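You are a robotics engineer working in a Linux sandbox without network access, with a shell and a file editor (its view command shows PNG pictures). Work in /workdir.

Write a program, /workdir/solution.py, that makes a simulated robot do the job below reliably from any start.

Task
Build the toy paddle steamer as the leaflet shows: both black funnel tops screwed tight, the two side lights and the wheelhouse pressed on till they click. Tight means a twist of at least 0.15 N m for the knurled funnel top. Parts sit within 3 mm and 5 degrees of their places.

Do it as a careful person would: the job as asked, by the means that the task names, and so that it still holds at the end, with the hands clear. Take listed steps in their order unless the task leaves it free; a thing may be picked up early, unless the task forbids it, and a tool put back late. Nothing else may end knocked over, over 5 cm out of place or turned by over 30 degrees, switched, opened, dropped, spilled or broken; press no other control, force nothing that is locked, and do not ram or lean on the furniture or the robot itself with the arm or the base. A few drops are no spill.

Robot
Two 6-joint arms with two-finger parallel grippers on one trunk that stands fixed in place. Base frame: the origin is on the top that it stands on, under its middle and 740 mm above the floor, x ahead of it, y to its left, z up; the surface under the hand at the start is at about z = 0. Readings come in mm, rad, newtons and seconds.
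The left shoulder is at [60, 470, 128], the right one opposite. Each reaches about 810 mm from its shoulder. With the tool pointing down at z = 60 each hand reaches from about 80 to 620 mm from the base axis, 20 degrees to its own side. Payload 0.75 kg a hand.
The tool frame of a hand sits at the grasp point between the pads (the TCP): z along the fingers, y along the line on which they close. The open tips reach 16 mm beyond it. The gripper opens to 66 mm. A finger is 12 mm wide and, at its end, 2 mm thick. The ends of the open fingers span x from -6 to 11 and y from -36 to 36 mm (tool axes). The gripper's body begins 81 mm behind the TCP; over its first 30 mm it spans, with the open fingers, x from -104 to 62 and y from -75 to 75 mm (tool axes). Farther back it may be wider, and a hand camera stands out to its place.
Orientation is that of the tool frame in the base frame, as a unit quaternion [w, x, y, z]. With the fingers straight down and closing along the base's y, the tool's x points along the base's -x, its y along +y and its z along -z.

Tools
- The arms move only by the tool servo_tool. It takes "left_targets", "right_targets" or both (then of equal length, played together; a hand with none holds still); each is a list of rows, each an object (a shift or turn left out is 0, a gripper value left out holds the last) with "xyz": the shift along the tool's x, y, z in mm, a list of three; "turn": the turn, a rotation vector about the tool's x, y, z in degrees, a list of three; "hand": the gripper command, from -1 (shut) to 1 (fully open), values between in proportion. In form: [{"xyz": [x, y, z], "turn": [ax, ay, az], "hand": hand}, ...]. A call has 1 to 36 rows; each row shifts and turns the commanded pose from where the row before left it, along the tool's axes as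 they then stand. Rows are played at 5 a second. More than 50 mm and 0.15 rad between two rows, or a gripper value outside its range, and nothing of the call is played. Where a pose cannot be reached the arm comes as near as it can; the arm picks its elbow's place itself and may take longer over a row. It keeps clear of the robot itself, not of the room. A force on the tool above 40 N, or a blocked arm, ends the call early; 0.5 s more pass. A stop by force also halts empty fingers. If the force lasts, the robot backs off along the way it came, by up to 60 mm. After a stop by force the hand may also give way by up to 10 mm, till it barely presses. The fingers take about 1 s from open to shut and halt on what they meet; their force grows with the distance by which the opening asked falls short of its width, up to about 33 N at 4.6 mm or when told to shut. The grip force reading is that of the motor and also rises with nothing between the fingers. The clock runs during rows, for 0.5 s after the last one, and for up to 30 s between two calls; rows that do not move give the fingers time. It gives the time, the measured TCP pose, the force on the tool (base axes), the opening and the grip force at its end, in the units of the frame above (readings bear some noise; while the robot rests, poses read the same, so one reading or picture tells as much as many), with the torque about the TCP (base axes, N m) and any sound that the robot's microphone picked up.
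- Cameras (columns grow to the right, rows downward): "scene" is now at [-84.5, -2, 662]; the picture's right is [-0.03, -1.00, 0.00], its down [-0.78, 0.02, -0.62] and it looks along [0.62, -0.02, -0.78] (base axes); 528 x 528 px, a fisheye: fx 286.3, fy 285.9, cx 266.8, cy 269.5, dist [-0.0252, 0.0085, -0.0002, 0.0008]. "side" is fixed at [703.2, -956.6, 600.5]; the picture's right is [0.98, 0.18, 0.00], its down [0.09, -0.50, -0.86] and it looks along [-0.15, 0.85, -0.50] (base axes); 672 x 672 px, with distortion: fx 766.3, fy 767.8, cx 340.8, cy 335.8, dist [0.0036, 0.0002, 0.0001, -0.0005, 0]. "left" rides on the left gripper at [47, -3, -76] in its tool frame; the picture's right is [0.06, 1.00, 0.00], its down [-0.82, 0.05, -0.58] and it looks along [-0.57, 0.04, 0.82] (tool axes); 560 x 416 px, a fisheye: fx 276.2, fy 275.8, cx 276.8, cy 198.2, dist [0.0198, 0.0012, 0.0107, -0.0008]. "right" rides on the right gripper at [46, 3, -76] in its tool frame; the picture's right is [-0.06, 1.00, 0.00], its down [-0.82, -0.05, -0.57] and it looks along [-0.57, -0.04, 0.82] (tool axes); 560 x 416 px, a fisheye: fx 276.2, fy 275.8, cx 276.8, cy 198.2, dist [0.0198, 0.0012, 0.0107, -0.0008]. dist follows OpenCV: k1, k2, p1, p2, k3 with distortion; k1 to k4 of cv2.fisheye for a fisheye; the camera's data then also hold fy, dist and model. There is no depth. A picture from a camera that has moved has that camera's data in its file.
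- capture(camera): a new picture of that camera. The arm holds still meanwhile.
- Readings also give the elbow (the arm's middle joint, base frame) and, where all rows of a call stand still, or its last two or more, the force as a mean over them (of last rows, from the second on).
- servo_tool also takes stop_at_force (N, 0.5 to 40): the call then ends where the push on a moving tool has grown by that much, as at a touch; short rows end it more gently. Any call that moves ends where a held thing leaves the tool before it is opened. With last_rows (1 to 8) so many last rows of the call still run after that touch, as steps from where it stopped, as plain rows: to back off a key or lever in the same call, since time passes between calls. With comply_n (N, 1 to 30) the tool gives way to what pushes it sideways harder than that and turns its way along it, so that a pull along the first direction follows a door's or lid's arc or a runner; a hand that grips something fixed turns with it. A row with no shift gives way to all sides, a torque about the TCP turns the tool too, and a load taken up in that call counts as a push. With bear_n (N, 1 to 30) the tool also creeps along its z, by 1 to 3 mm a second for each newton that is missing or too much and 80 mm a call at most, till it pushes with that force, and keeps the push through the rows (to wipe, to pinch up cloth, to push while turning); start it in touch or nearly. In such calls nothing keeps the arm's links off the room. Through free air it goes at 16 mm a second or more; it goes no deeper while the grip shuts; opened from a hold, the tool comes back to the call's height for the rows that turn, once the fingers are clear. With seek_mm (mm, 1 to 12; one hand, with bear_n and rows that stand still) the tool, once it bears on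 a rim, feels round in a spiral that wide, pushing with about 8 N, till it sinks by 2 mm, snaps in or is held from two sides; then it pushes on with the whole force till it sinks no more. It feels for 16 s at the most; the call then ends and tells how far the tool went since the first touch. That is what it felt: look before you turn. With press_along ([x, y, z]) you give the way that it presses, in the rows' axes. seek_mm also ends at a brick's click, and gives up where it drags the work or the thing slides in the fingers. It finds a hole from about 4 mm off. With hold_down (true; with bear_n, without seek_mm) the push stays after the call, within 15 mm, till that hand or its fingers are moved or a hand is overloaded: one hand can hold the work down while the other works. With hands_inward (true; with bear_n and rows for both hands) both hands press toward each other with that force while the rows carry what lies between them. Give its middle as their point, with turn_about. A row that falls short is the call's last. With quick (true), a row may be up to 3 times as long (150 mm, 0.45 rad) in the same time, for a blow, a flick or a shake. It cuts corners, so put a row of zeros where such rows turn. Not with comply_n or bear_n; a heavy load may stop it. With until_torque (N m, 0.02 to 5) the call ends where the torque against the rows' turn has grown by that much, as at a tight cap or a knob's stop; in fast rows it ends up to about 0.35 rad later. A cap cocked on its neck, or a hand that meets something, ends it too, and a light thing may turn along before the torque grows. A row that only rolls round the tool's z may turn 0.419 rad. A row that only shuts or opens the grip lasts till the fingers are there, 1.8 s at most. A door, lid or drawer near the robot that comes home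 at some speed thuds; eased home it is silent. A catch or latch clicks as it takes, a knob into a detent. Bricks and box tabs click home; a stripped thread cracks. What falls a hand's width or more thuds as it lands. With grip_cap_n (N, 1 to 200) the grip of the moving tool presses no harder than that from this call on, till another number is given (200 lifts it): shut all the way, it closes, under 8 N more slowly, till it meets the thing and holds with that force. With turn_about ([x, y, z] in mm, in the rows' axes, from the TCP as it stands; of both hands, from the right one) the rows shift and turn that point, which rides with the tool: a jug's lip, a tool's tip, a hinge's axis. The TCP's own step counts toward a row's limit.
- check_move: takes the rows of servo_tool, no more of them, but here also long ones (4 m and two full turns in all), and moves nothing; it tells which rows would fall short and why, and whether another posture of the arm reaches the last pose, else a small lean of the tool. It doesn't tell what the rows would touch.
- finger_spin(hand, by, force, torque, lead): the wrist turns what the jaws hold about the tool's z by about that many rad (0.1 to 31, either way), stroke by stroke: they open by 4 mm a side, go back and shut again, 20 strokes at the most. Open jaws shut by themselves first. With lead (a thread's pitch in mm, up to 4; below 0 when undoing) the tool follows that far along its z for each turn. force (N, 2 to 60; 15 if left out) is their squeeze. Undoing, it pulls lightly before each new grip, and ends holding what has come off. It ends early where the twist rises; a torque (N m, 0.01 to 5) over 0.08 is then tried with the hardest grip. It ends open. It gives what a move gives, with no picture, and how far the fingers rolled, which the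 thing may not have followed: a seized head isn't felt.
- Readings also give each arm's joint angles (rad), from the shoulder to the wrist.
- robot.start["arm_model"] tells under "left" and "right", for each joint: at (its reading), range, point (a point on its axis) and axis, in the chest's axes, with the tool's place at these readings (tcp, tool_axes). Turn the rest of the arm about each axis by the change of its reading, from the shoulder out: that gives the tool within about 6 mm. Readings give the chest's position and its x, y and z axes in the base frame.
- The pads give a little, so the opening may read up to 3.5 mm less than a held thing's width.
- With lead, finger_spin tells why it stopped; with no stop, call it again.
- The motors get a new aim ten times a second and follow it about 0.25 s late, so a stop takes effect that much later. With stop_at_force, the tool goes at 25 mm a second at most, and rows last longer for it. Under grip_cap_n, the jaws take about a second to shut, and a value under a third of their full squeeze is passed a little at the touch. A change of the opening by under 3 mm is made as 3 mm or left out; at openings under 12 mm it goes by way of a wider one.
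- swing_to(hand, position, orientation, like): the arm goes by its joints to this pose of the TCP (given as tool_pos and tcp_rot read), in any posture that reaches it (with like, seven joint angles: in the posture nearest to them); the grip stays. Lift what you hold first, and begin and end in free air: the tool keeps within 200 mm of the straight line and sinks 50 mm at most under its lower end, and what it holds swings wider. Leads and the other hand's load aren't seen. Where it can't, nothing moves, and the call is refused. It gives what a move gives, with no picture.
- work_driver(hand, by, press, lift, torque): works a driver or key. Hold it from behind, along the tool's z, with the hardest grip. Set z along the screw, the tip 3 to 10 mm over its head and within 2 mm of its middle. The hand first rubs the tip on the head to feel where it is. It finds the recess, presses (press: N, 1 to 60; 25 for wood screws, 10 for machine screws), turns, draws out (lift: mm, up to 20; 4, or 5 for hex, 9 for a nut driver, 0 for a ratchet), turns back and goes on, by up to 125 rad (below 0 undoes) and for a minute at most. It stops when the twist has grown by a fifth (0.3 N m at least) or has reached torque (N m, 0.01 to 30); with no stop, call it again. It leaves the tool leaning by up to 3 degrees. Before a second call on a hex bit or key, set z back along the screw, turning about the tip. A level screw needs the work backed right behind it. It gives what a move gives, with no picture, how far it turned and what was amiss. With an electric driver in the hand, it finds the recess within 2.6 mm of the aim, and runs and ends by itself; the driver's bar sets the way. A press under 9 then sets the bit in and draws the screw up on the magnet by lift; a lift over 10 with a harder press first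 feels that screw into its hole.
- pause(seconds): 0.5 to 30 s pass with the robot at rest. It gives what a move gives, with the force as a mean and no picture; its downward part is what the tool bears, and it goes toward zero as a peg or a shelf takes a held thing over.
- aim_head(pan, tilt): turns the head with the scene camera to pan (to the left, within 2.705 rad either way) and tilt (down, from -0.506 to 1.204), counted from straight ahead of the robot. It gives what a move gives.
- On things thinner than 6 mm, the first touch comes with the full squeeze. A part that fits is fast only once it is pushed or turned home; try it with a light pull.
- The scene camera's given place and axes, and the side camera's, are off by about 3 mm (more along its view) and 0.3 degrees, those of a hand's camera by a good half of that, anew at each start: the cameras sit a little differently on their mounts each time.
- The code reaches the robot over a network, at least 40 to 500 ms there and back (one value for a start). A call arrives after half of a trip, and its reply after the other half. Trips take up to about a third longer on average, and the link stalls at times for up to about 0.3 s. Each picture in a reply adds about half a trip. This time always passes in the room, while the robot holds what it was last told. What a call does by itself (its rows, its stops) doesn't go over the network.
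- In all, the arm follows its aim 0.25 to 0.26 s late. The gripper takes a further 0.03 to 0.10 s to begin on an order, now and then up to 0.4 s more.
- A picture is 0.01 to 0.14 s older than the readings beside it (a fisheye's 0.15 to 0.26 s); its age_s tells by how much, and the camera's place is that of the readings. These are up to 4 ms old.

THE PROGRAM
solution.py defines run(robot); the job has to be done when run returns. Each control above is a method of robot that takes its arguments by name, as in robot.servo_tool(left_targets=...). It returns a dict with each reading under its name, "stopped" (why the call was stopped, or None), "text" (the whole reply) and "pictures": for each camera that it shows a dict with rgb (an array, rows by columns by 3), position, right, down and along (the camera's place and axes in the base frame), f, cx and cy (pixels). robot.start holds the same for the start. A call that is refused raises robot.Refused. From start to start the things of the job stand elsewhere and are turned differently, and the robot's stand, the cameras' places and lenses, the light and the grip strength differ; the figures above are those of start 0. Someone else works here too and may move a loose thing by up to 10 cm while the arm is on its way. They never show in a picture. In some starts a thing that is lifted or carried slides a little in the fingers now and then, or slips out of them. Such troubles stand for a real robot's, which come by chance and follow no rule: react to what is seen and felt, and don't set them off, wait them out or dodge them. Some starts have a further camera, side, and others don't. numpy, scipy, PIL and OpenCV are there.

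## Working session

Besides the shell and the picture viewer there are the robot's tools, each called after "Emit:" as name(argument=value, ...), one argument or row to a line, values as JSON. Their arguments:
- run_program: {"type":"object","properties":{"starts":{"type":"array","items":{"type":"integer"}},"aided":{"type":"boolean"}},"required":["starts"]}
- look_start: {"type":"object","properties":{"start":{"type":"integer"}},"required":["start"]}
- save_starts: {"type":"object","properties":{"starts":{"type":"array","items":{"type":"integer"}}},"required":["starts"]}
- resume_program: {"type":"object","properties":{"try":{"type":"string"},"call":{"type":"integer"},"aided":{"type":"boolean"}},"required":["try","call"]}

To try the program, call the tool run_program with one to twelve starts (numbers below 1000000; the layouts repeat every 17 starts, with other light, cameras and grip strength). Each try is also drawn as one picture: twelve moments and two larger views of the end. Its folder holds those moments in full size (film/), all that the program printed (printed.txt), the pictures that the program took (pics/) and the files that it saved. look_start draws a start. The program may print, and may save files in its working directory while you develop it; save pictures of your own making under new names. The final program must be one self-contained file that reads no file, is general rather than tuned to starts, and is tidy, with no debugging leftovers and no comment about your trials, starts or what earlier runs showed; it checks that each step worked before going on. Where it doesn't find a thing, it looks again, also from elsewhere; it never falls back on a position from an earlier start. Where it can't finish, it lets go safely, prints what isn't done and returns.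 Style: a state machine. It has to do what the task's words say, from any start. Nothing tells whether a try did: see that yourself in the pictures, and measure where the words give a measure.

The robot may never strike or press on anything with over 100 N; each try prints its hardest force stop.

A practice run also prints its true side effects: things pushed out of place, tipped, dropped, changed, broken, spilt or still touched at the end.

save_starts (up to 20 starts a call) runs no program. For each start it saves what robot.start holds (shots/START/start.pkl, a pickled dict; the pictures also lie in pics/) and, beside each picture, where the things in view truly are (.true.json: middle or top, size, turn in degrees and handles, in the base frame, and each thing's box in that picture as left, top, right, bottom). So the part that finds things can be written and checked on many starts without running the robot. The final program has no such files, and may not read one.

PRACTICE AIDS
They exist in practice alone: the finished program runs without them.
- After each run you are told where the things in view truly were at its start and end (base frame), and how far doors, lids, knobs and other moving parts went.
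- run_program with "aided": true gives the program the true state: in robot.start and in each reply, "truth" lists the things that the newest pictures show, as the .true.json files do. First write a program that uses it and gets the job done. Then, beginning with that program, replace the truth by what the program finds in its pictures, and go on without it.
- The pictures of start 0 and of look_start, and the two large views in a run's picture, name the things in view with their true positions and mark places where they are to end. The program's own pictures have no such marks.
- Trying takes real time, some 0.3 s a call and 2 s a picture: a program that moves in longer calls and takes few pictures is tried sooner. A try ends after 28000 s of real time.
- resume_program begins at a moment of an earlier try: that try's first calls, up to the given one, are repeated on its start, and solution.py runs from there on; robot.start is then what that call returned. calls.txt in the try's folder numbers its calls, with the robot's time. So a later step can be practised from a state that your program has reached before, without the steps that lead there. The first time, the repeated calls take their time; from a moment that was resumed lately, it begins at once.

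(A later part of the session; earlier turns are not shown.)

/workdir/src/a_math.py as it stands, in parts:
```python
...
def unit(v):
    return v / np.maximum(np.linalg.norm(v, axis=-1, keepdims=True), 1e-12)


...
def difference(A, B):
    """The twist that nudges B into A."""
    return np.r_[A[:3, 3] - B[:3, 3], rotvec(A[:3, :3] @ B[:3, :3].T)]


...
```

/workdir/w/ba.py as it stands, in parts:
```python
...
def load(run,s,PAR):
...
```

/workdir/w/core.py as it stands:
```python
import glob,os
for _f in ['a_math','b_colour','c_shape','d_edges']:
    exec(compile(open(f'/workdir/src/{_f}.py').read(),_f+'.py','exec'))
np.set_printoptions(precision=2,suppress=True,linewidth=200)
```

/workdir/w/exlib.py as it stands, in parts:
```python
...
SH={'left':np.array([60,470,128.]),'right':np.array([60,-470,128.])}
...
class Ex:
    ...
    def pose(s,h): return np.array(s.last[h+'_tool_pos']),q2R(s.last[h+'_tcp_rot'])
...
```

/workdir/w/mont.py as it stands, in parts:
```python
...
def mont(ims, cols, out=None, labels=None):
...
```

```bash
cd /workdir; cat w/ba.py w/t3.py w/t4.py w/maps.py w/e3.py w/mont.py w/plot.py w/rect.py w/geo.py; ls shots/0 shots/0/pics; cat shots/0/pics/*scene.true.json | head -c 2500
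```

```text
"""offline bundle adjustment: cameras free, objects near truth, shape parameters optional"""
from shapes import *
import pickle,sys,json,os
from maps import truth
from mont import mont
NAMES={'steamer hull':'hull','toy boiler':'boiler','paddle wheel':'wheel','steamer deck':'deck','steamer cabin':'cabin','cabin roof':'roof','steamer funnel':'funnel','life ring':'ring','flag mast':'mast','toy captain':'captain','toy sailor':'sailor','knurled funnel top':'top','red side light':'red','green side light':'green'}
PAR=json.load(open('par.json')) if os.path.exists('par.json') else P0
key=lambda n:'light' if n in('red','green') else n
def objects(s,tr=None):
    O=[]
    for t in (tr or truth(s)):
        n=NAMES[t['name']];c=np.array(t['centre']);R=rot_z(rad(t['yaw']));z0=t['foot_top_z'][0]
        sig=[.5,.5,.05,1e-4,1e-4,.008]
        if t['tilt']==90:
            R=R@rot_y(np.pi/2);T=pose(c-R[:,2]*(0 if n=='wheel' else 11.5),R);sig=[1,1,.5,1e-4,1e-4,.05]
            if n=='wheel': T=pose(c,rot_z(rad(t['yaw']-90))@rot_y(np.pi/2))
        else:
            off={'hull':13,'deck':39,'cabin':22,'roof':22}.get(n,0);T=pose(np.r_[c[:2],z0]-R[:,0]*off,R)
            if off: sig[:2]=[1.,1.]
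            if n=='deck' or t['tilt']: sig[2:5]=[2+t['tilt'],.01+rad(t['tilt']),.01+rad(t['tilt'])];T[2,3]+=t['tilt']
        O.append(dict(n=n,T=T,T0=T.copy(),sig=np.array(sig)))
    m=[o for o in O if o['n']=='mast'][0]['T'];w=[o for o in O if o['n']=='wheel'][0]['T']
    O.append(dict(n='tray_l',T=pose(m[:3,3]*[1,1,0]+[92,-60,0]),sig=np.array([5,5,.05,1e-4,1e-4,.02])))
    R=rot_z(heading(w[:3,2]));O.append(dict(n='tray_r',T=pose(w[:3,3]*[1,1,0]+R@[-95,-88,0],R),sig=np.array([5,5,.05,1e-4,1e-4,.02])))
    for o in O: o.setdefault('T0',o['T'].copy())
    return O
def jac(pic,C,X,across):
    Ci=inverse(C);c=apply(Ci,X);u=pic.project(c)
    g=np.stack([((pic.project(c+d)-u)*across).sum(1) for d in np.eye(3)*.01],1)*100@C[:3,:3].T
    return np.hstack([g,np.cross(X,g)])
def draw(pic,outs,k=2):
    im=cv2.resize((np.clip(pic.raw,0,1)[:,:,::-1]*255).astype(np.uint8),None,fx=k,fy=k,interpolation=cv2.INTER_CUBIC)
    for o,d,w in outs:
        for p,dd,ww in zip(o.pixels,d,w):
            cv2.circle(im,tuple(int(round(v*k+(k-1)/2)) for v in p),1,(0,0,255) if ww==0 else (0,255,0) if abs(dd)<.7 else (255,0,255),-1)
    return im
def coarse(pic,C,placed,sig=0.05):
    outs=[(Outline(pic,C,placed,i),placed[i][1]) for i in range(len(placed))];outs=[o for o in outs if len(o[0])]
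    rng=np.random.default_rng(0);mu=np.zeros(6);S=np.diag([4,4,4,sig,sig,sig])**2;piv=C[:3,3]+C[:3,2]*100
    for side in (5,4,3,2.5,2):
        d=rng.multivariate_normal(mu,S,400);sc=0
        Cs=np.array([inverse(pose(piv+x[:3],rot(x[3:]))@pose(-piv)@C) for x in d])
        for o,T in outs:
            X=apply(T,o.points);px=pic.project(np.einsum('kij,nj->kni',Cs[:,:3,:3],X)+Cs[:,None,:3,3]);sc=sc+(o.agreement(px,side)*(o.step==0)).sum(1)
        b=d[np.argsort(-sc)[:25]];mu=b.mean(0);S=np.cov(b.T)+S*.05
    return pose(piv+mu[:3],rot(mu[3:]))@pose(-piv)@C
def find_house(O,views):
    best=None
    for v in views:
        if v['cam']!='left': continue
        pic=v['pic'];n,lab,st,cen=cv2.connectedComponentsWithStats((pic.match[RED]>.5).astype(np.uint8))
        for i in range(1,n):
            d=v['C'][:3,:3]@pic.rays(cen[i]);t=(33-v['C'][2,3])/d[2];X=v['C'][:3,3]+t*d
            a=st[i,4]*(t/276)**2/abs(d[2])
            if t>0 and 800<a<1400 and X[1]>100 and st[i,1]>0 and (best is None or t<best[0]): best=(t,X)
    if best:
        tr=[o for o in O if o['n']=='tray_l'][0]['T'];z=4 if abs(best[1][1]-tr[1,3])<100 else 0
        T=pose([*best[1][:2],z]);O.append(dict(n='house',T=T,T0=T.copy(),sig=np.array([5,5,.05,1e-4,1e-4,1e-4])))
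def adjust(scenes,free,reach,PAR,prior=1.0):
    idx=0
    for sc in scenes:
        for x in sc['O']+sc['V']: x['i']=idx;idx+=6
    pi={}
    for n,k in free: pi[n,k]=idx;idx+=1
    A=np.zeros((idx,idx));b=np.zeros(idx);res={}
    SH={n:build(n,PAR[key(n)]) for n in set(o['n'] for sc in scenes for o in sc['O'])}
    SD={n:{k:build(n,{**PAR[key(n)],k:PAR[key(n)][k]+1e-4}) for m,k in free if m==key(n)} for n in SH}
    pts=lambda S,eye:np.vstack([s.edges(eye)[0][:,:3] for s in S])
    for sc in scenes:
        placed=[(SH[o['n']],o['T']) for o in sc['O']]
        for o in sc['O']:
            I=slice(o['i'],o['i']+6);w=1/o['sig']**2;A[I,I]+=np.diag(w);b[I]+=w*difference(o['T0'],o['T'])
        for v in sc['V']:
            pic,C=v['pic'],v['C'];I=slice(v['i'],v['i']+6);w=1/np.array([20,20,20,.1,.1,.1])**2;A[I,I]+=np.diag(w);b[I]+=w*difference(pic.read_pose,C);v['outs']=[]
            for k,o in enumerate(sc['O']):
                if o['n'] in v.get('skip',()): continue
                ol=Outline(pic,C,placed,k)
                if len(ol)<6: continue
                r=reach*(2 if o['n'][:4]=='tray' and reach>2.5 else 1);d,s=ol.measure(r);v['outs'].append((ol,d,s))
                if (s>0).sum()<6: continue
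                w=s/(1+(d/(r*.3))**2)**2/.7**2
                X=apply(o['T'],ol.points);J=jac(pic,C,X,ol.across);eye=apply(inverse(o['T']),C[:3,3])
                cols=list(range(o['i'],o['i']+6))+list(range(v['i'],v['i']+6));H=[J@twist_map(np.eye(3),o['T'][:3,3]),-J@twist_map(np.eye(3),C[:3,3])]
                p0=pts(SH[o['n']],eye)
                for kk,S in SD[o['n']].items():
                    p1=pts(S,eye)
                    if p1.shape!=p0.shape: continue
                    H.append((J[:,:3]*(((p1-p0)[ol.index]*1e4)@o['T'][:3,:3].T)).sum(1)[:,None]);cols.append(pi[key(o['n']),kk])
                H=np.hstack(H);A[np.ix_(cols,cols)]+=H.T@(H*w[:,None]);b[cols]+=H.T@(w*d)
                res.setdefault(o['n'],[]).append(d[s>0])
    for (n,k),i in pi.items(): A[i,i]+=1/prior**2;b[i]+=(P0[n][k]-PAR[n][k])/prior**2
    Cov=np.linalg.inv(A);x=Cov@b
    for sc in scenes:
        for o in sc['O']: o['T']=nudged(o['T'],x[o['i']:o['i']+6])
        for v in sc['V']: v['C']=nudged(v['C'],x[v['i']:v['i']+6]);v['cov']=Cov[v['i']:v['i']+6,v['i']:v['i']+6]
    for (n,k),i in pi.items(): PAR[n][k]=float(PAR[n][k]+x[i])
    return {n:round(float(np.median(np.abs(np.concatenate(r))))*1.48,2) for n,r in res.items()}
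class Lite(Picture):
    def balance(self,gain):
        super().balance(gain);self.match=self.match.astype(np.float16)
def load(run,s,PAR):
    L=pickle.load(open(f'../runs/{run}/log.pkl','rb'));O=objects(s);V=[]
    placed=[(build(o['n'],PAR[key(o['n'])]),o['T']) for o in O];last=None
    for l in L:
        if l[0]!='capture': last=l[2];continue
        c=l[1]['camera']
        if c=='scene': continue
        pic=Lite(l[2]['pictures'][c]);V.append(dict(pic=pic,C=coarse(pic,pic.read_pose,placed),cam=c,read={k:v for k,v in last.items() if k!='pictures'}))
    find_house(O,V)
    return dict(O=O,V=V)
from ba import *
import copy
PAR=copy.deepcopy(P0)
sc=[load(f'004_start{s}',s,PAR) for s in (0,3,6,9)]
for v in sc[3]['V']: v['skip']=('deck',)
fixed={('hull','w'),('hull','rx'),('hull','x0'),('deck','x0'),('mast','h'),('top','c'),('funnel','c'),('tray_l','r'),('tray_r','r'),('tray_l','wall'),('tray_r','wall')}
free=[(n,k) for n in PAR for k in PAR[n] if (n,k) not in fixed]
for r,f in [(5,0),(4,1),(3,1),(3,1),(2,1),(2,1),(2,1)]:
    print(adjust(sc,free if f else [],r,PAR,1.5),flush=True)
for n in PAR: print(n,' '.join(f'{k}={v:.1f}' for k,v in PAR[n].items()))
json.dump(PAR,open('par.json','w'))
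pickle.dump([dict(O=s['O'],V=[dict(C=v['C'],read=v['read'],cam=v['cam'],C0=v['pic'].read_pose,cov=v['cov']) for v in s['V']]) for s in sc],open('ba1.pkl','wb'))
mont([draw(v['pic'],v['outs'])[:500,150:1000] for v in [sc[2]['V'][i] for i in (2,3,6,13,17,21)]],2,'t.png')
from core import *
import pickle
from exlib import fk,ik,q2R,SH
sc=pickle.load(open('ba1.pkl','rb'))
def joints(h,r): return np.array(r[h+'_joint angles'])[[0,1,3,4,5,6]]*([1]*6 if h=='right' else [-1,1,1,-1,1,-1])
def axes(h,a):
    R=np.eye(3);p=SH[h].copy();out=[]
    for j,(ax,nxt) in enumerate([(2,(0,0,0)),(1,(59.5,0,300)),(1,(0,0,300)),(2,(0,0,0)),(1,(0,0,0)),(2,(0,0,199.8))]):
        out.append((p.copy(),R[:,ax].copy()));R=R@(rot_z if ax==2 else rot_y)(a[j]);p=p+R@nxt
    return out,pose(p,R)
for s in sc:
  for h in ('left','right'):
    print(h)
    for v in s['V']:
        if v['cam']!=h: continue
        a=joints(h,v['read']);ax,T=axes(h,a);T=pose(v['read'][h+'_tool_pos'],q2R(v['read'][h+'_tcp_rot']))
        Tt=v['C']@inverse(v['C0'])@T;d=difference(Tt,T);Rz=rot_z(a[0])
        print('  ',a,'dp',Rz.T@d[:3],'dr',np.degrees(Rz.T@d[3:]),'tool',np.degrees(T[:3,:3].T@d[3:]),np.round(np.sqrt(np.diag(v['cov'])[:3].sum()),2))
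  if s is sc[1]: break
from geo import *; from mont import *; import glob
def truth(s):
    th={}
    for f in glob.glob(f'/workdir/shots/{s}/pics/*.true.json'):
        for t in json.load(open(f))['things']: th[(t['name'],tuple(t['centre']))]=t
    return list(th.values())
if __name__=='__main__':
  ims=[]
  for s in range(17):
    P=start(s)['pictures']['scene']
    xs=np.arange(760,40,-2.);ys=np.arange(600,-660,-2.)
    X,Y=np.meshgrid(xs,ys,indexing='ij');uv=proj(P,np.c_[X.ravel(),Y.ravel(),0*X.ravel()]).reshape(X.shape+(2,)).astype(np.float32)
    im=cv2.remap(P['rgb'][:,:,::-1],uv[...,0],uv[...,1],cv2.INTER_LINEAR)
    px=lambda x,y:(int((600-y)/2),int((760-x)/2))
    for y in (470,-470): cv2.circle(im,px(60,y),275,(255,255,255),1)
    for t in truth(s):
        c=t['centre'];L,W=t['size'][:2];a=np.radians(t['yaw']);u=np.array([np.cos(a),np.sin(a)]);v=np.array([-u[1],u[0]])
        cv2.polylines(im,[np.array([px(*(c[:2]+u*L/2*i+v*W/2*j)) for i,j in((1,1),(1,-1),(-1,-1),(-1,1))])],True,(0,255,0),1)
    ims.append(im)
  mont(ims[:15],3,'t.png',range(17))
def run(robot):
    e=Ex(robot);t0=time.time();print('begin',t0)
    T={}
    for t in robot.start['truth']['things'] if isinstance(robot.start['truth'],dict) else robot.start['truth']: T.setdefault(t['name'],t)
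    c=lambda n,z:np.r_[T[n]['centre'][:2],z]
    go2(e,{'left':view('left',(400,450,260),0,10),'right':view('right',(400,-450,260),0,10)})
    e.call('aim_head',pan=0,tilt=0.85);e.cap('scene')
    mid=np.r_[T['flag mast']['centre'][:2],0]+[90,-90,0]
    Rv=[(c('cabin roof',20),200,10,0,0),(c('steamer deck',30),130,0,0,0),(c('steamer deck',30),80,0,0,70),(c('cabin roof',30),80,0,0,70),(c('steamer cabin',40),70,10,0,70),(c('steamer cabin',40),70,10,0,0),(c('paddle wheel',50),60,15,0,0),(c('toy boiler',45),60,5,0,0)]
    Lv=[(mid,230,10,0,0),(c('steamer funnel',45),110,0,0,0),(c('toy captain',40),100,0,0,0),(c('knurled funnel top',20),110,0,0,0),(c('life ring',20),110,10,0,0),(c('red side light',20),110,10,0,0),(c('green side light',20),110,10,0,0),(c('flag mast',100),50,0,0,0)]
    for r,l in zip(Rv,Lv):
        go2(e,{'left':view('left',*l),'right':view('right',*r)});e.cap('left');e.cap('right')
    go2(e,{'left':view('left',(450,350,220),0,10),'right':view('right',(450,-350,220),0,10)})
    for h in ('left','right'):
        for v in [(c('steamer hull',80),190,30,0,0),(c('steamer hull',130),70,30,0,0),(c('steamer hull',130),70,40,25,0),(c('steamer hull',130),70,40,-25,0)]:
            go2(e,{h:view(h,*v)});e.cap(h)
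        go2(e,{h:view(h,(450,350*(1 if h=='left' else -1),220),0,10)})
    print('time',time.time()-t0)
    e.save()
import cv2, numpy as np, sys
def mont(ims, cols, out=None, labels=None):
    h=max(i.shape[0] for i in ims); w=max(i.shape[1] for i in ims)
    rows=(len(ims)+cols-1)//cols
    M=np.zeros((rows*h,cols*w,3),np.uint8)
    for k,i in enumerate(ims):
        r,c=divmod(k,cols); M[r*h:r*h+i.shape[0],c*w:c*w+i.shape[1]]=i
        if labels: cv2.putText(M,str(labels[k]),(c*w+4,r*h+18),0,0.6,(0,255,255),2)
    if out: cv2.imwrite(out,M)
    return M
import numpy as np, cv2
def plot(series,w=500,h=300,title=''):
    im=np.full((h,w,3),255,np.uint8)
    X=np.concatenate([np.asarray(s[0],float) for s in series]);Y=np.concatenate([np.asarray(s[1],float) for s in series])
    x0,x1,y0,y1=X.min(),X.max()+1e-9,Y.min(),Y.max()+1e-9
    cols=[(200,0,0),(0,140,0),(0,0,220),(0,150,200),(150,0,150),(100,100,0),(0,0,0)]
    for k,s in enumerate(series):
        P=np.c_[30+(np.array(s[0])-x0)/(x1-x0)*(w-40),h-20-(np.array(s[1])-y0)/(y1-y0)*(h-40)].astype(np.int32)
        if len(s)<3: cv2.polylines(im,[P],False,cols[k%7],1,cv2.LINE_AA)
        for p in P: cv2.circle(im,tuple(int(v) for v in p),2,cols[k%7],-1)
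    cv2.putText(im,f'{title} x[{x0:.3g},{x1:.3g}] y[{y0:.3g},{y1:.3g}]',(5,14),0,0.45,(0,0,0),1,cv2.LINE_AA)
    return im
from geo import *; from mont import *; from maps import truth
def rect(P,o,u,v,ur,vr,k=4,grid=10):
    us=np.arange(ur[0],ur[1],1/k);vs=np.arange(vr[1],vr[0],-1/k)
    U,V=np.meshgrid(us,vs);X=np.array(o)+U[...,None]*np.array(u)+V[...,None]*np.array(v)
    uv=proj(P,X.reshape(-1,3)).reshape(U.shape+(2,)).astype(np.float32)
    im=cv2.remap(np.ascontiguousarray(P['rgb'][:,:,::-1]),uv[...,0],uv[...,1],cv2.INTER_CUBIC)
    if grid:
        for a in range(int(np.ceil(ur[0]/grid))*grid,int(ur[1]),grid):
            for b in range(int(np.ceil(vr[0]/grid))*grid,int(vr[1]),grid):
                cv2.circle(im,(int(round((a-ur[0])*k)),int(round((vr[1]-b)*k))),2 if a%50==0 and b%50==0 else 1,(0,255,255) if a or b else (0,255,0),-1)
    return im
def frame(t):
    a=np.radians(t['yaw']);return np.r_[t['centre'][:2],0.],np.array([np.cos(a),np.sin(a),0]),np.array([-np.sin(a),np.cos(a),0]),np.array([0,0,1.])
if __name__=='__main__':
    ims=[]
    for s in (6,0,15):
        P=start(s)['pictures']['side'];o,x,y,z=frame([t for t in truth(s) if t['name']=='steamer hull'][0])
        ims.append(rect(P,o+36*z,x,y,(-170,170),(-60,60),3))
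        ims.append(rect(P,o,x,z,(-170,170),(-10,145),3))
    mont(ims,2,'t.png')
import numpy as np, cv2, pickle, json
from scipy.spatial.transform import Rotation as Rot
def start(s): return pickle.load(open(f'/workdir/shots/{s}/start.pkl','rb'))
def camR(p): 
    R=np.array([p['right'],p['down'],p['along']],float).T
    u,_,vt=np.linalg.svd(R); return u@vt
def K(p): return np.array([[p['f'],0,p['cx']],[0,p.get('fy',p['f']),p['cy']],[0,0,1.]])
def rays(p,uv):
    uv=np.asarray(uv,float).reshape(-1,1,2)
    if p.get('model')=='fisheye': n=cv2.fisheye.undistortPoints(uv,K(p),np.array(p['dist'],float))
    else: n=cv2.undistortPoints(uv,K(p),np.array(p['dist'],float))
    n=n.reshape(-1,2); d=np.c_[n,np.ones(len(n))]@camR(p).T
    return d/np.linalg.norm(d,axis=1,keepdims=True)
def onz(p,uv,z):
    d=rays(p,uv); o=np.array(p['position'],float)
    return o+d*((z-o[2])/d[:,2:3])
def proj(p,X):
    c=(np.asarray(X,float).reshape(-1,3)-p['position'])@camR(p)
    if p.get('model')=='fisheye':
        r=np.hypot(c[:,0],c[:,1]); th=np.arctan2(r,c[:,2]); k=p['dist']
        td=th*(1+k[0]*th**2+k[1]*th**4+k[2]*th**6+k[3]*th**8); s=td/np.maximum(r,1e-9)
        return np.c_[p['f']*c[:,0]*s+p['cx'],p['fy']*c[:,1]*s+p['cy']]
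    return cv2.projectPoints(c,np.zeros(3),np.zeros(3),K(p),np.array(p['dist'],float))[0].reshape(-1,2)
def tri(obs):
    A=np.zeros((3,3));b=np.zeros(3)
    for p,uv in obs:
        d=rays(p,uv)[0];M=np.eye(3)-np.outer(d,d);A+=M;b+=M@p['position']
    return np.linalg.solve(A,b)
shots/0:
pics
start.pkl

shots/0/pics:
000_left.json
000_left.png
000_left.true.json
000_right.json
000_right.png
000_right.true.json
000_scene.json
000_scene.png
000_scene.true.json
000_side.json
000_side.png
000_side.true.json
{"time_s": 0.0, "things": [{"name": "steamer hull", "centre": [524.0, -23.0, 68.0], "size": [318.0, 100.0, 135.0], "yaw": 143.0, "tilt": 0, "foot_top_z": [0.0, 135.0], "box": [233, 220, 305, 284]}, {"name": "toy boiler", "centre": [532.0, -278.0, 25.0], "size": [28.0, 28.0, 41.0], "yaw": 90.0, "tilt": 0, "foot_top_z": [4.0, 45.0], "box": [341, 236, 352, 250]}, {"name": "paddle wheel", "centre": [627.0, -280.0, 27.0], "size": [47.0, 47.0, 82.0], "yaw": 90.0, "tilt": 90, "foot_top_z": [4.0, 51.0], "box": [333, 212, 350, 233]}, {"name": "steamer deck", "centre": [432.0, -399.0, 27.0], "size": [240.0, 58.0, 28.0], "yaw": 85.0, "tilt": 1, "foot_top_z": [12.0, 42.0], "box": [353, 258, 417, 277]}, {"name": "steamer cabin", "centre": [626.0, -412.0, 21.0], "size": [134.0, 46.0, 34.0], "yaw": 90.0, "tilt": 0, "foot_top_z": [4.0, 38.0], "box": [356, 217, 380, 232]}, {"name": "cabin roof", "centre": [531.0, -401.0, 21.0], "size": [146.0, 56.0, 18.0], "yaw": 90.0, "tilt": 0, "foot_top_z": [12.0, 30.0], "box": [359, 238, 402, 253]}, {"name": "steamer funnel", "centre": [458.0, 233.0, 24.0], "size": [24.0, 23.0, 40.0], "yaw": 90.0, "tilt": 0, "foot_top_z": [4.0, 44.0], "box": [177, 257, 188, 271]}, {"name": "steamer funnel", "centre": [389.0, 209.0, 20.0], "size": [24.0, 23.0, 40.0],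 "yaw": 140.0, "tilt": 0, "foot_top_z": [0.0, 40.0], "box": [182, 276, 193, 290]}, {"name": "life ring", "centre": [576.0, 241.0, 9.0], "size": [35.0, 33.0, 9.0], "yaw": 177.0, "tilt": 0, "foot_top_z": [4.0, 13.0], "box": [182, 235, 192, 243]}, {"name": "flag mast", "centre": [458.0, 357.0, 54.0], "size": [18.0, 18.0, 100.0], "yaw": 90.0, "tilt": 0, "foot_top_z": [4.0, 104.0], "box": [136, 246, 147, 266]}, {"name": "toy captain", "centre": [486.0, 177.0, 19.0], "size": [19.0, 19.0, 38.0], "yaw": -132.0, "tilt": 0, "foot_top_z": [0.0, 38.0], "box": [198, 251, 206, 263]}, {"name": "toy sailor", "centre": [524.0, 225.0, 23.0], "size": [19.0, 19.0, 38.0], "yaw": -68.0, "tilt": 0, "foot_top_z": [4.0, 42.0], "box": [185, 243, 192, 254]}, {"name": "knurled funnel top", "centre": [631.0, 244.0, 12.0], "size": [29.0, 29.0, 16.0], "yaw": 57.0, "tilt": 0, "foot_top_z": [4.0, 20.0], "box": [184, 223, 194, 231]}, {"name": "knurled funnel top", "centre": [534.0, 306.0, 12.0], "size": [29.0, 29.0, 16.0], "yaw": -166.0, "tilt": 0, "foot_top_z": [4.0, 20.0], "box": [161, 244, 171, 253]}, {"name": "red side light", "centre": [615.0, 361.0, 12.0], "size": [16.0, 16.0, 23.0], "yaw": 22.0, "tilt": 90, "foot_top_
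```

View /workdir/start0/pics/000_side.png

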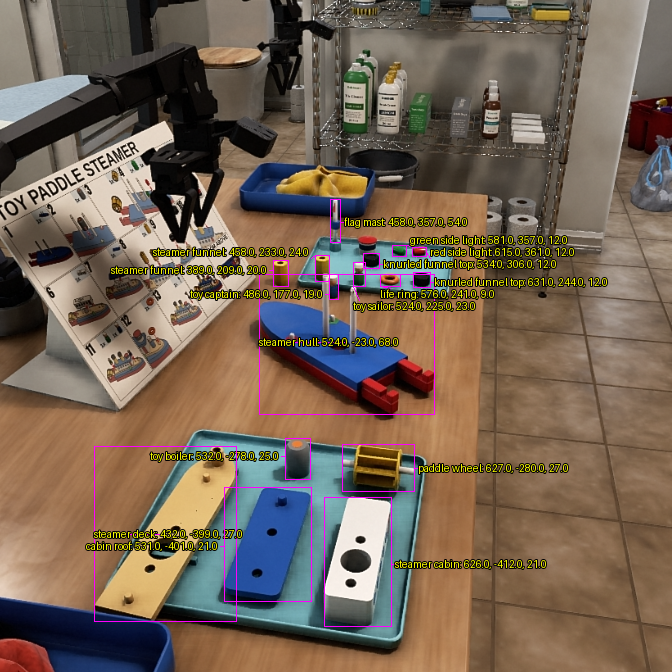

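View /workdir/start0/pics/000_scene.png

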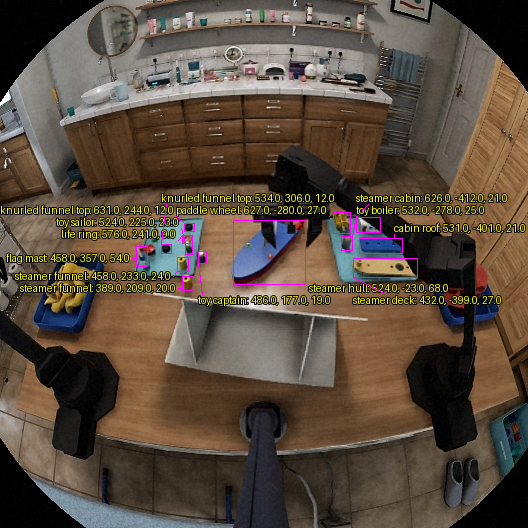

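```bash
cd /workdir/w; ls ../runs/004_start0/pics | head -40; python3 -c "
from mont import *
import glob
f=sorted(glob.glob('../runs/004_start0/pics/*.png'))
print(len(f))
ims=[cv2.imread(x) for x in f if 'scene' not in x and 'side' not in x]
mont([ims[i] for i in (2,4,6,7,9,10,12,14,16,19,20,23)],3,'t.png')
"
```

```text
000_left.json
000_left.png
000_right.json
000_right.png
000_scene.json
000_scene.png
000_side.json
000_side.png
003_scene.json
003_scene.png
005_left.json
005_left.png
006_right.json
006_right.png
008_left.json
008_left.png
009_right.json
009_right.png
012_left.json
012_left.png
013_right.json
013_right.png
015_left.json
015_left.png
016_right.json
016_right.png
018_left.json
018_left.png
019_right.json
019_right.png
022_left.json
022_left.png
023_right.json
023_right.png
025_left.json
025_left.png
026_right.json
026_right.png
028_left.json
028_left.png
29
```

View /workdir/w/t.png

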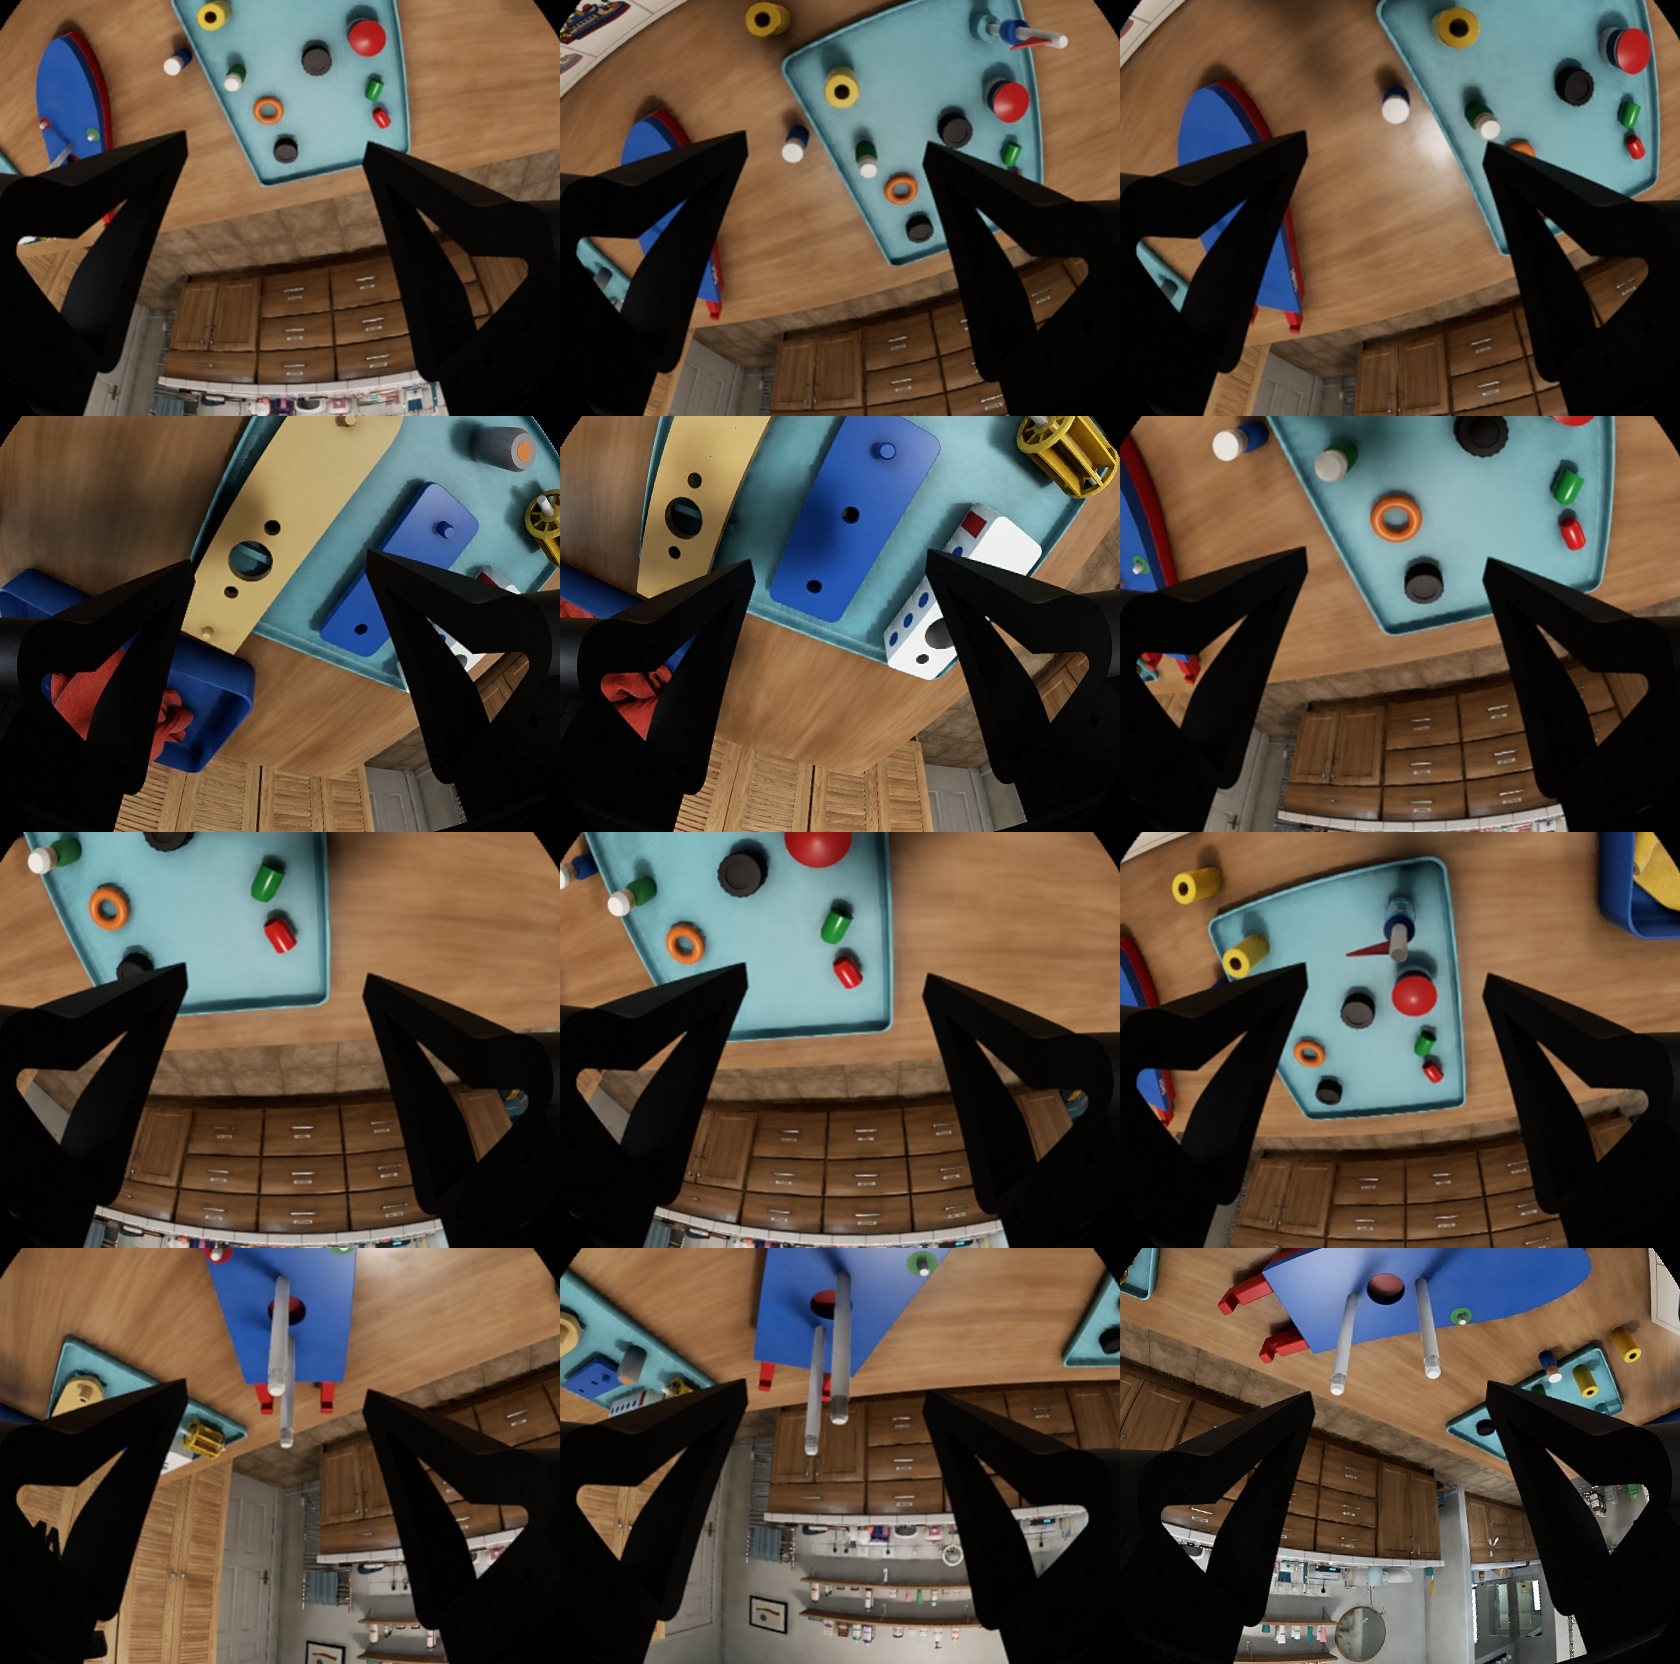

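```bash
cd /workdir/w; cat > t5.py <<'E'
from core import *
import pickle,sys
from exlib import fk,ik,q2R,SH
sc=pickle.load(open('ba1.pkl','rb'))
def joints(h,r): return np.array(r[h+'_joint angles'])[[0,1,3,4,5,6]]*([1]*6 if h=='right' else [-1,1,1,-1,1,-1])
def axes(h,a):
    R=np.eye(3);p=SH[h].copy();out=[]
    for j,(ax,nxt) in enumerate([(2,(0,0,0)),(1,(59.5,0,300)),(1,(0,0,300)),(2,(0,0,0)),(1,(0,0,0)),(2,(0,0,199.8))]):
        out.append((p.copy(),R[:,ax].copy()));R=R@(rot_z if ax==2 else rot_y)(a[j]);p=p+R@nxt
    return out,pose(p,R)
def design(h,v,model):
    a=joints(h,v['read']);ax,T=axes(h,a);c=v['C0'][:3,3]
    J=np.array([np.r_[np.cross(w,c-p),w] for p,w in ax]).T
    cols=[];sig=[];nm=[]
    for j in range(6): cols.append(J[:,j]);sig.append(.05);nm.append(f'q{j+1}')
    for k in range(3): cols.append(np.r_[T[:3,k],0,0,0]);sig.append(2);nm.append('m'+'xyz'[k])
    for k in range(3): cols.append(np.r_[0,0,0,T[:3,k]]);sig.append(.004 if 'tight' in model else .05);nm.append('r'+'xyz'[k])
    if 'base' in model:
        for k in range(3): cols.append(np.r_[np.eye(3)[k],0,0,0]);sig.append(5);nm.append('b'+'xyz'[k])
        for k in range(2): w=np.eye(3)[k];cols.append(np.r_[np.cross(w,c-SH[h]),w]);sig.append(.01);nm.append('br'+'xyz'[k])
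    if 'grav' in model:
        pts=[((ax[1][0]+ax[2][0])/2,.8,2),((ax[2][0]+ax[3][0])/2,.8,3),(ax[4][0]+T[:3,2]*90,.9,6)]
        for j in (1,2,3,4):
            tau=sum(np.cross(p-ax[j][0],[0,0,-9.8*m])@ax[j][1] for p,m,n in pts if n>j)/1000
            cols.append(J[:,j]*tau);sig.append(.01);nm.append(f'g{j+1}')
    if 'gain' in model:
        for j in range(6): cols.append(J[:,j]*(a[j]-[0,.3,1.2,0,1.5,0][j]));sig.append(.01);nm.append(f'k{j+1}')
    if 'len' in model:
        cols.append(np.r_[unit(ax[2][0]-ax[1][0]),0,0,0]);sig.append(2);nm.append('l1')
        cols.append(np.r_[unit(ax[3][0]-ax[2][0]),0,0,0]);sig.append(2);nm.append('l2')
    return np.array(cols).T,np.array(sig),nm,J
for model in [('x',),('tight',),('base',),('grav',),('gain',),('grav','base'),('grav','base','gain','len')]:
  print(model);RR=[]
  for s in sc:
    for h in ('left','right'):
        V=[v for v in s['V'] if v['cam']==h];A=0;b=0;Hs=[]
        for v in V:
            H,sig,nm,J=design(h,v,model);d=difference(v['C'],v['C0']);W=np.linalg.inv(v['cov']+np.diag([.5,.5,.5,.002,.002,.002])**2)
            A=A+H.T@W@H;b=b+H.T@W@d;Hs.append((H,d))
        x=np.linalg.solve(A+np.diag(1/sig**2),b);r=np.array([d-H@x for H,d in Hs]);RR.append(r)
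        if len(sys.argv)>1 and ','.join(model)==sys.argv[1]: print(' ',h[0],' '.join(f'{n}={v*(1 if n[0] in "ml" or n in("bx","by","bz") else 1000):.1f}' for n,v in zip(nm,x)),'|',r[:,:3].std(0),r[:,3:].std(0)*1000)
  r=np.vstack(RR);print('  rms',r[:,:3].std(0),r[:,3:].std(0)*1000)
E
python3 t5.py grav,base
```

```text
('x',)
  rms [2.16 3.01 1.45] [3.64 4.62 6.11]
('tight',)
  rms [2.17 3.01 1.46] [3.56 4.65 6.15]
('base',)
  rms [1.93 2.45 1.22] [3.28 4.48 6.38]
('grav',)
  rms [2.02 2.89 1.34] [3.32 4.41 6.19]
('gain',)
  rms [1.76 2.49 1.5 ] [3.3  4.71 5.92]
('grav', 'base')
  l q1=12.7 q2=23.1 q3=-39.0 q4=-47.1 q5=-25.5 q6=1.2 mx=0.2 my=0.1 mz=-0.0 rx=-5.5 ry=17.1 rz=-8.4 bx=-4.8 by=2.7 bz=-2.4 brx=-4.7 bry=-16.2 g2=0.1 g3=5.5 g4=-18.1 g5=-1.6 | [0.43 0.33 0.57] [0.9  1.81 1.26]
  r q1=13.5 q2=-2.0 q3=3.9 q4=-37.9 q5=29.7 q6=17.4 mx=-0.3 my=-0.1 mz=-3.6 rx=-3.1 ry=2.6 rz=18.2 bx=6.5 by=1.0 bz=-3.5 brx=-2.4 bry=0.0 g2=0.2 g3=-1.1 g4=0.8 g5=-1.8 | [0.51 0.5  0.27] [1.25 0.94 1.06]
  l q1=21.7 q2=14.6 q3=-24.4 q4=-68.6 q5=-34.5 q6=-50.5 mx=1.6 my=-1.8 mz=-2.8 rx=0.7 ry=13.7 rz=-6.8 bx=-5.1 by=3.2 bz=-3.1 brx=-4.3 bry=-11.8 g2=-0.1 g3=3.3 g4=-12.3 g5=-1.6 | [0.38 0.26 0.45] [0.68 1.68 1.08]
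  r q1=0.3 q2=-2.1 q3=4.7 q4=3.0 q5=17.2 q6=-14.3 mx=-1.4 my=-0.8 mz=-0.4 rx=-0.8 ry=0.4 rz=-0.9 bx=6.8 by=-0.4 bz=-1.9 brx=-1.2 bry=-2.9 g2=-0.0 g3=2.1 g4=4.1 g5=-2.5 | [0.42 0.39 0.19] [0.95 0.55 1.05]
  l q1=-18.0 q2=0.8 q3=-185.3 q4=67.9 q5=0.6 q6=-42.9 mx=10.2 my=-1.1 mz=-0.9 rx=-7.1 ry=55.2 rz=18.1 bx=6.6 by=-4.2 bz=-12.6 brx=-17.2 bry=14.5 g2=-2.8 g3=40.3 g4=-73.2 g5=27.2 | [4.07 6.01 2.82] [ 6.03  9.1  14.42]
  r q1=8.5 q2=-19.2 q3=-36.8 q4=-23.1 q5=-27.6 q6=0.7 mx=-0.4 my=-1.2 mz=0.5 rx=1.1 ry=4.4 rz=20.8 bx=3.5 by=2.6 bz=1.3 brx=2.2 bry=4.2 g2=-0.2 g3=19.3 g4=4.0 g5=20.7 | [2.38 2.26 2.22] [3.47 5.34 8.2 ]
  l q1=-2.8 q2=12.5 q3=-19.1 q4=8.4 q5=-15.0 q6=-21.9 mx=0.3 my=-0.7 mz=-0.1 rx=4.2 ry=2.5 rz=-11.6 bx=-4.1 by=0.3 bz=-2.4 brx=2.6 bry=-5.3 g2=-0.2 g3=2.5 g4=-6.5 g5=-3.7 | [0.3  0.34 0.31] [1.07 1.66 0.98]
  r q1=2.7 q2=-9.4 q3=-11.3 q4=-6.2 q5=-18.4 q6=45.4 mx=1.9 my=0.6 mz=-3.5 rx=-0.6 ry=-3.9 rz=24.3 bx=-4.7 by=0.6 bz=-3.9 brx=-3.8 bry=9.5 g2=0.0 g3=1.2 g4=-4.1 g5=-11.3 | [0.29 0.47 0.35] [1.12 1.16 1.76]
  rms [1.7  2.29 1.31] [2.62 3.94 5.97]
('grav', 'base', 'gain', 'len')
  rms [1.47 2.07 1.21] [2.65 3.73 5.48]
```

```bash
cd /workdir/w; sed -i 's/^for model in .*/sc=[sc[0],sc[1],sc[3]]\nfor model in [("x",),("tight",),("base",),("grav",),("gain",),("len",),("grav","base"),("grav","base","tight"),("grav","len"),("grav","base","gain","len")]:/' t5.py; python3 t5.py x; python3 t5.py grav,base,gain,len | tail -8
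```

```text
('x',)
  l q1=10.2 q2=2.4 q3=1.4 q4=-42.6 q5=-23.1 q6=10.7 mx=1.9 my=-0.1 mz=-0.7 rx=-6.2 ry=1.5 rz=-20.4 | [1.29 1.1  0.71] [4.01 2.96 1.71]
  r q1=10.1 q2=20.7 q3=-27.0 q4=-38.1 q5=32.6 q6=22.3 mx=-0.0 my=-0.3 mz=-2.0 rx=-2.1 ry=4.6 rz=9.8 | [0.68 1.69 0.97] [1.94 1.33 1.62]
  l q1=19.3 q2=-5.6 q3=11.9 q4=-65.1 q5=-36.1 q6=-31.5 mx=4.0 my=-2.1 mz=-3.0 rx=0.8 ry=-0.2 rz=-28.2 | [1.39 0.91 0.73] [2.89 2.67 0.97]
  r q1=-5.3 q2=13.1 q3=-9.2 q4=2.1 q5=17.3 q6=-13.6 mx=-1.8 my=-0.8 mz=-0.1 rx=-0.6 ry=4.3 rz=-7.0 | [0.75 1.69 1.26] [2.33 1.29 1.38]
  l q1=-3.9 q2=3.5 q3=-1.3 q4=10.6 q5=-15.3 q6=-13.0 mx=2.7 my=-2.5 mz=1.2 rx=1.9 ry=-1.7 rz=-21.0 | [0.6  1.15 0.46] [1.68 1.8  1.08]
  r q1=6.8 q2=-9.5 q3=16.1 q4=-4.0 q5=-29.1 q6=58.7 mx=3.1 my=0.4 mz=-1.7 rx=0.4 ry=-8.9 rz=15.1 | [0.93 1.09 0.81] [3.7  2.51 1.64]
  rms [1.15 1.33 0.86] [2.99 2.35 1.45]
('tight',)
  rms [1.16 1.33 0.86] [2.94 2.33 1.48]
('base',)
  rms [0.43 0.41 0.4 ] [1.23 1.56 1.41]
('grav',)
  rms [1.17 1.29 0.58] [2.67 2.71 1.47]
('gain',)
  rms [0.83 0.73 0.64] [2.44 2.93 2.27]
('len',)
  rms [0.79 1.29 0.55] [2.71 2.02 1.41]
('grav', 'base')
  rms [0.4  0.39 0.38] [1.01 1.38 1.23]
('grav', 'base', 'tight')
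  rms [0.42 0.4  0.38] [1.02 1.45 1.34]
('grav', 'len')
  rms [0.76 1.26 0.42] [2.48 2.22 1.23]
('grav', 'base', 'gain', 'len')
  rms [0.33 0.35 0.32] [0.94 1.24 0.9 ]
('grav', 'base', 'gain', 'len')
  l q1=12.6 q2=19.4 q3=-35.6 q4=-46.6 q5=-23.3 q6=4.9 mx=-0.1 my=0.3 mz=-0.1 rx=-5.2 ry=18.1 rz=-12.1 bx=-4.7 by=2.2 bz=-2.8 brx=-4.9 bry=-16.4 g2=1.0 g3=3.4 g4=-5.1 g5=2.5 k1=-0.3 k2=-6.2 k3=-2.7 k4=8.0 k5=6.1 k6=-3.3 l1=-0.3 l2=-1.0 | [0.38 0.28 0.54] [0.86 1.53 0.95]
  r q1=14.7 q2=3.8 q3=10.7 q4=-37.0 q5=32.3 q6=19.0 mx=-0.5 my=-0.2 mz=-3.3 rx=-3.4 ry=2.4 rz=17.9 bx=7.1 by=0.5 bz=-2.7 brx=-3.1 bry=-1.9 g2=-0.3 g3=-3.3 g4=1.0 g5=3.5 k1=-0.6 k2=2.8 k3=-0.9 k4=-1.9 k5=9.3 k6=-1.0 l1=-0.7 l2=-0.4 | [0.42 0.47 0.21] [1.09 0.88 0.86]
  l q1=21.1 q2=19.9 q3=-15.8 q4=-68.9 q5=-30.4 q6=-49.8 mx=1.2 my=-1.7 mz=-2.5 rx=0.9 ry=11.8 rz=-8.1 bx=-4.5 by=3.1 bz=-4.5 brx=-4.0 bry=-13.0 g2=-0.4 g3=0.3 g4=-0.9 g5=2.8 k1=-0.2 k2=-3.4 k3=-4.5 k4=1.6 k5=5.7 k6=-5.2 l1=1.2 l2=-1.7 | [0.28 0.27 0.31] [0.61 1.44 0.76]
  r q1=0.0 q2=2.5 q3=8.8 q4=3.9 q5=18.9 q6=-13.9 mx=-1.4 my=-0.8 mz=-0.2 rx=-0.7 ry=0.1 rz=-1.0 bx=7.6 by=-0.4 bz=-2.3 brx=-1.7 bry=-3.8 g2=-0.7 g3=1.0 g4=2.0 g5=1.4 k1=1.2 k2=3.0 k3=-0.6 k4=-3.4 k5=4.2 k6=-1.2 l1=0.2 l2=-0.7 | [0.37 0.37 0.18] [0.87 0.64 0.86]
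  l q1=-3.3 q2=17.2 q3=-19.0 q4=8.5 q5=-14.9 q6=-21.9 mx=0.0 my=-0.6 mz=-0.1 rx=4.7 ry=0.5 rz=-11.8 bx=-4.5 by=0.5 bz=-2.0 brx=2.9 bry=-5.5 g2=-0.7 g3=2.7 g4=-0.6 g5=1.3 k1=-1.2 k2=1.4 k3=-0.5 k4=1.5 k5=4.3 k6=-0.4 l1=0.3 l2=0.1 | [0.29 0.33 0.3 ] [1.06 1.6  0.88]
  r q1=0.3 q2=-11.9 q3=-4.9 q4=-5.5 q5=-18.8 q6=45.6 mx=1.7 my=0.7 mz=-3.1 rx=0.0 ry=-3.6 rz=24.0 bx=-1.9 by=2.3 bz=-2.4 brx=-4.1 bry=9.2 g2=0.5 g3=-0.8 g4=-0.9 g5=-5.2 k1=4.0 k2=0.4 k3=3.4 k4=1.6 k5=4.3 k6=-0.1 l1=-1.3 l2=-2.9 | [0.18 0.35 0.23] [1.06 0.98 1.05]
  rms [0.33 0.35 0.32] [0.94 1.24 0.9 ]
```

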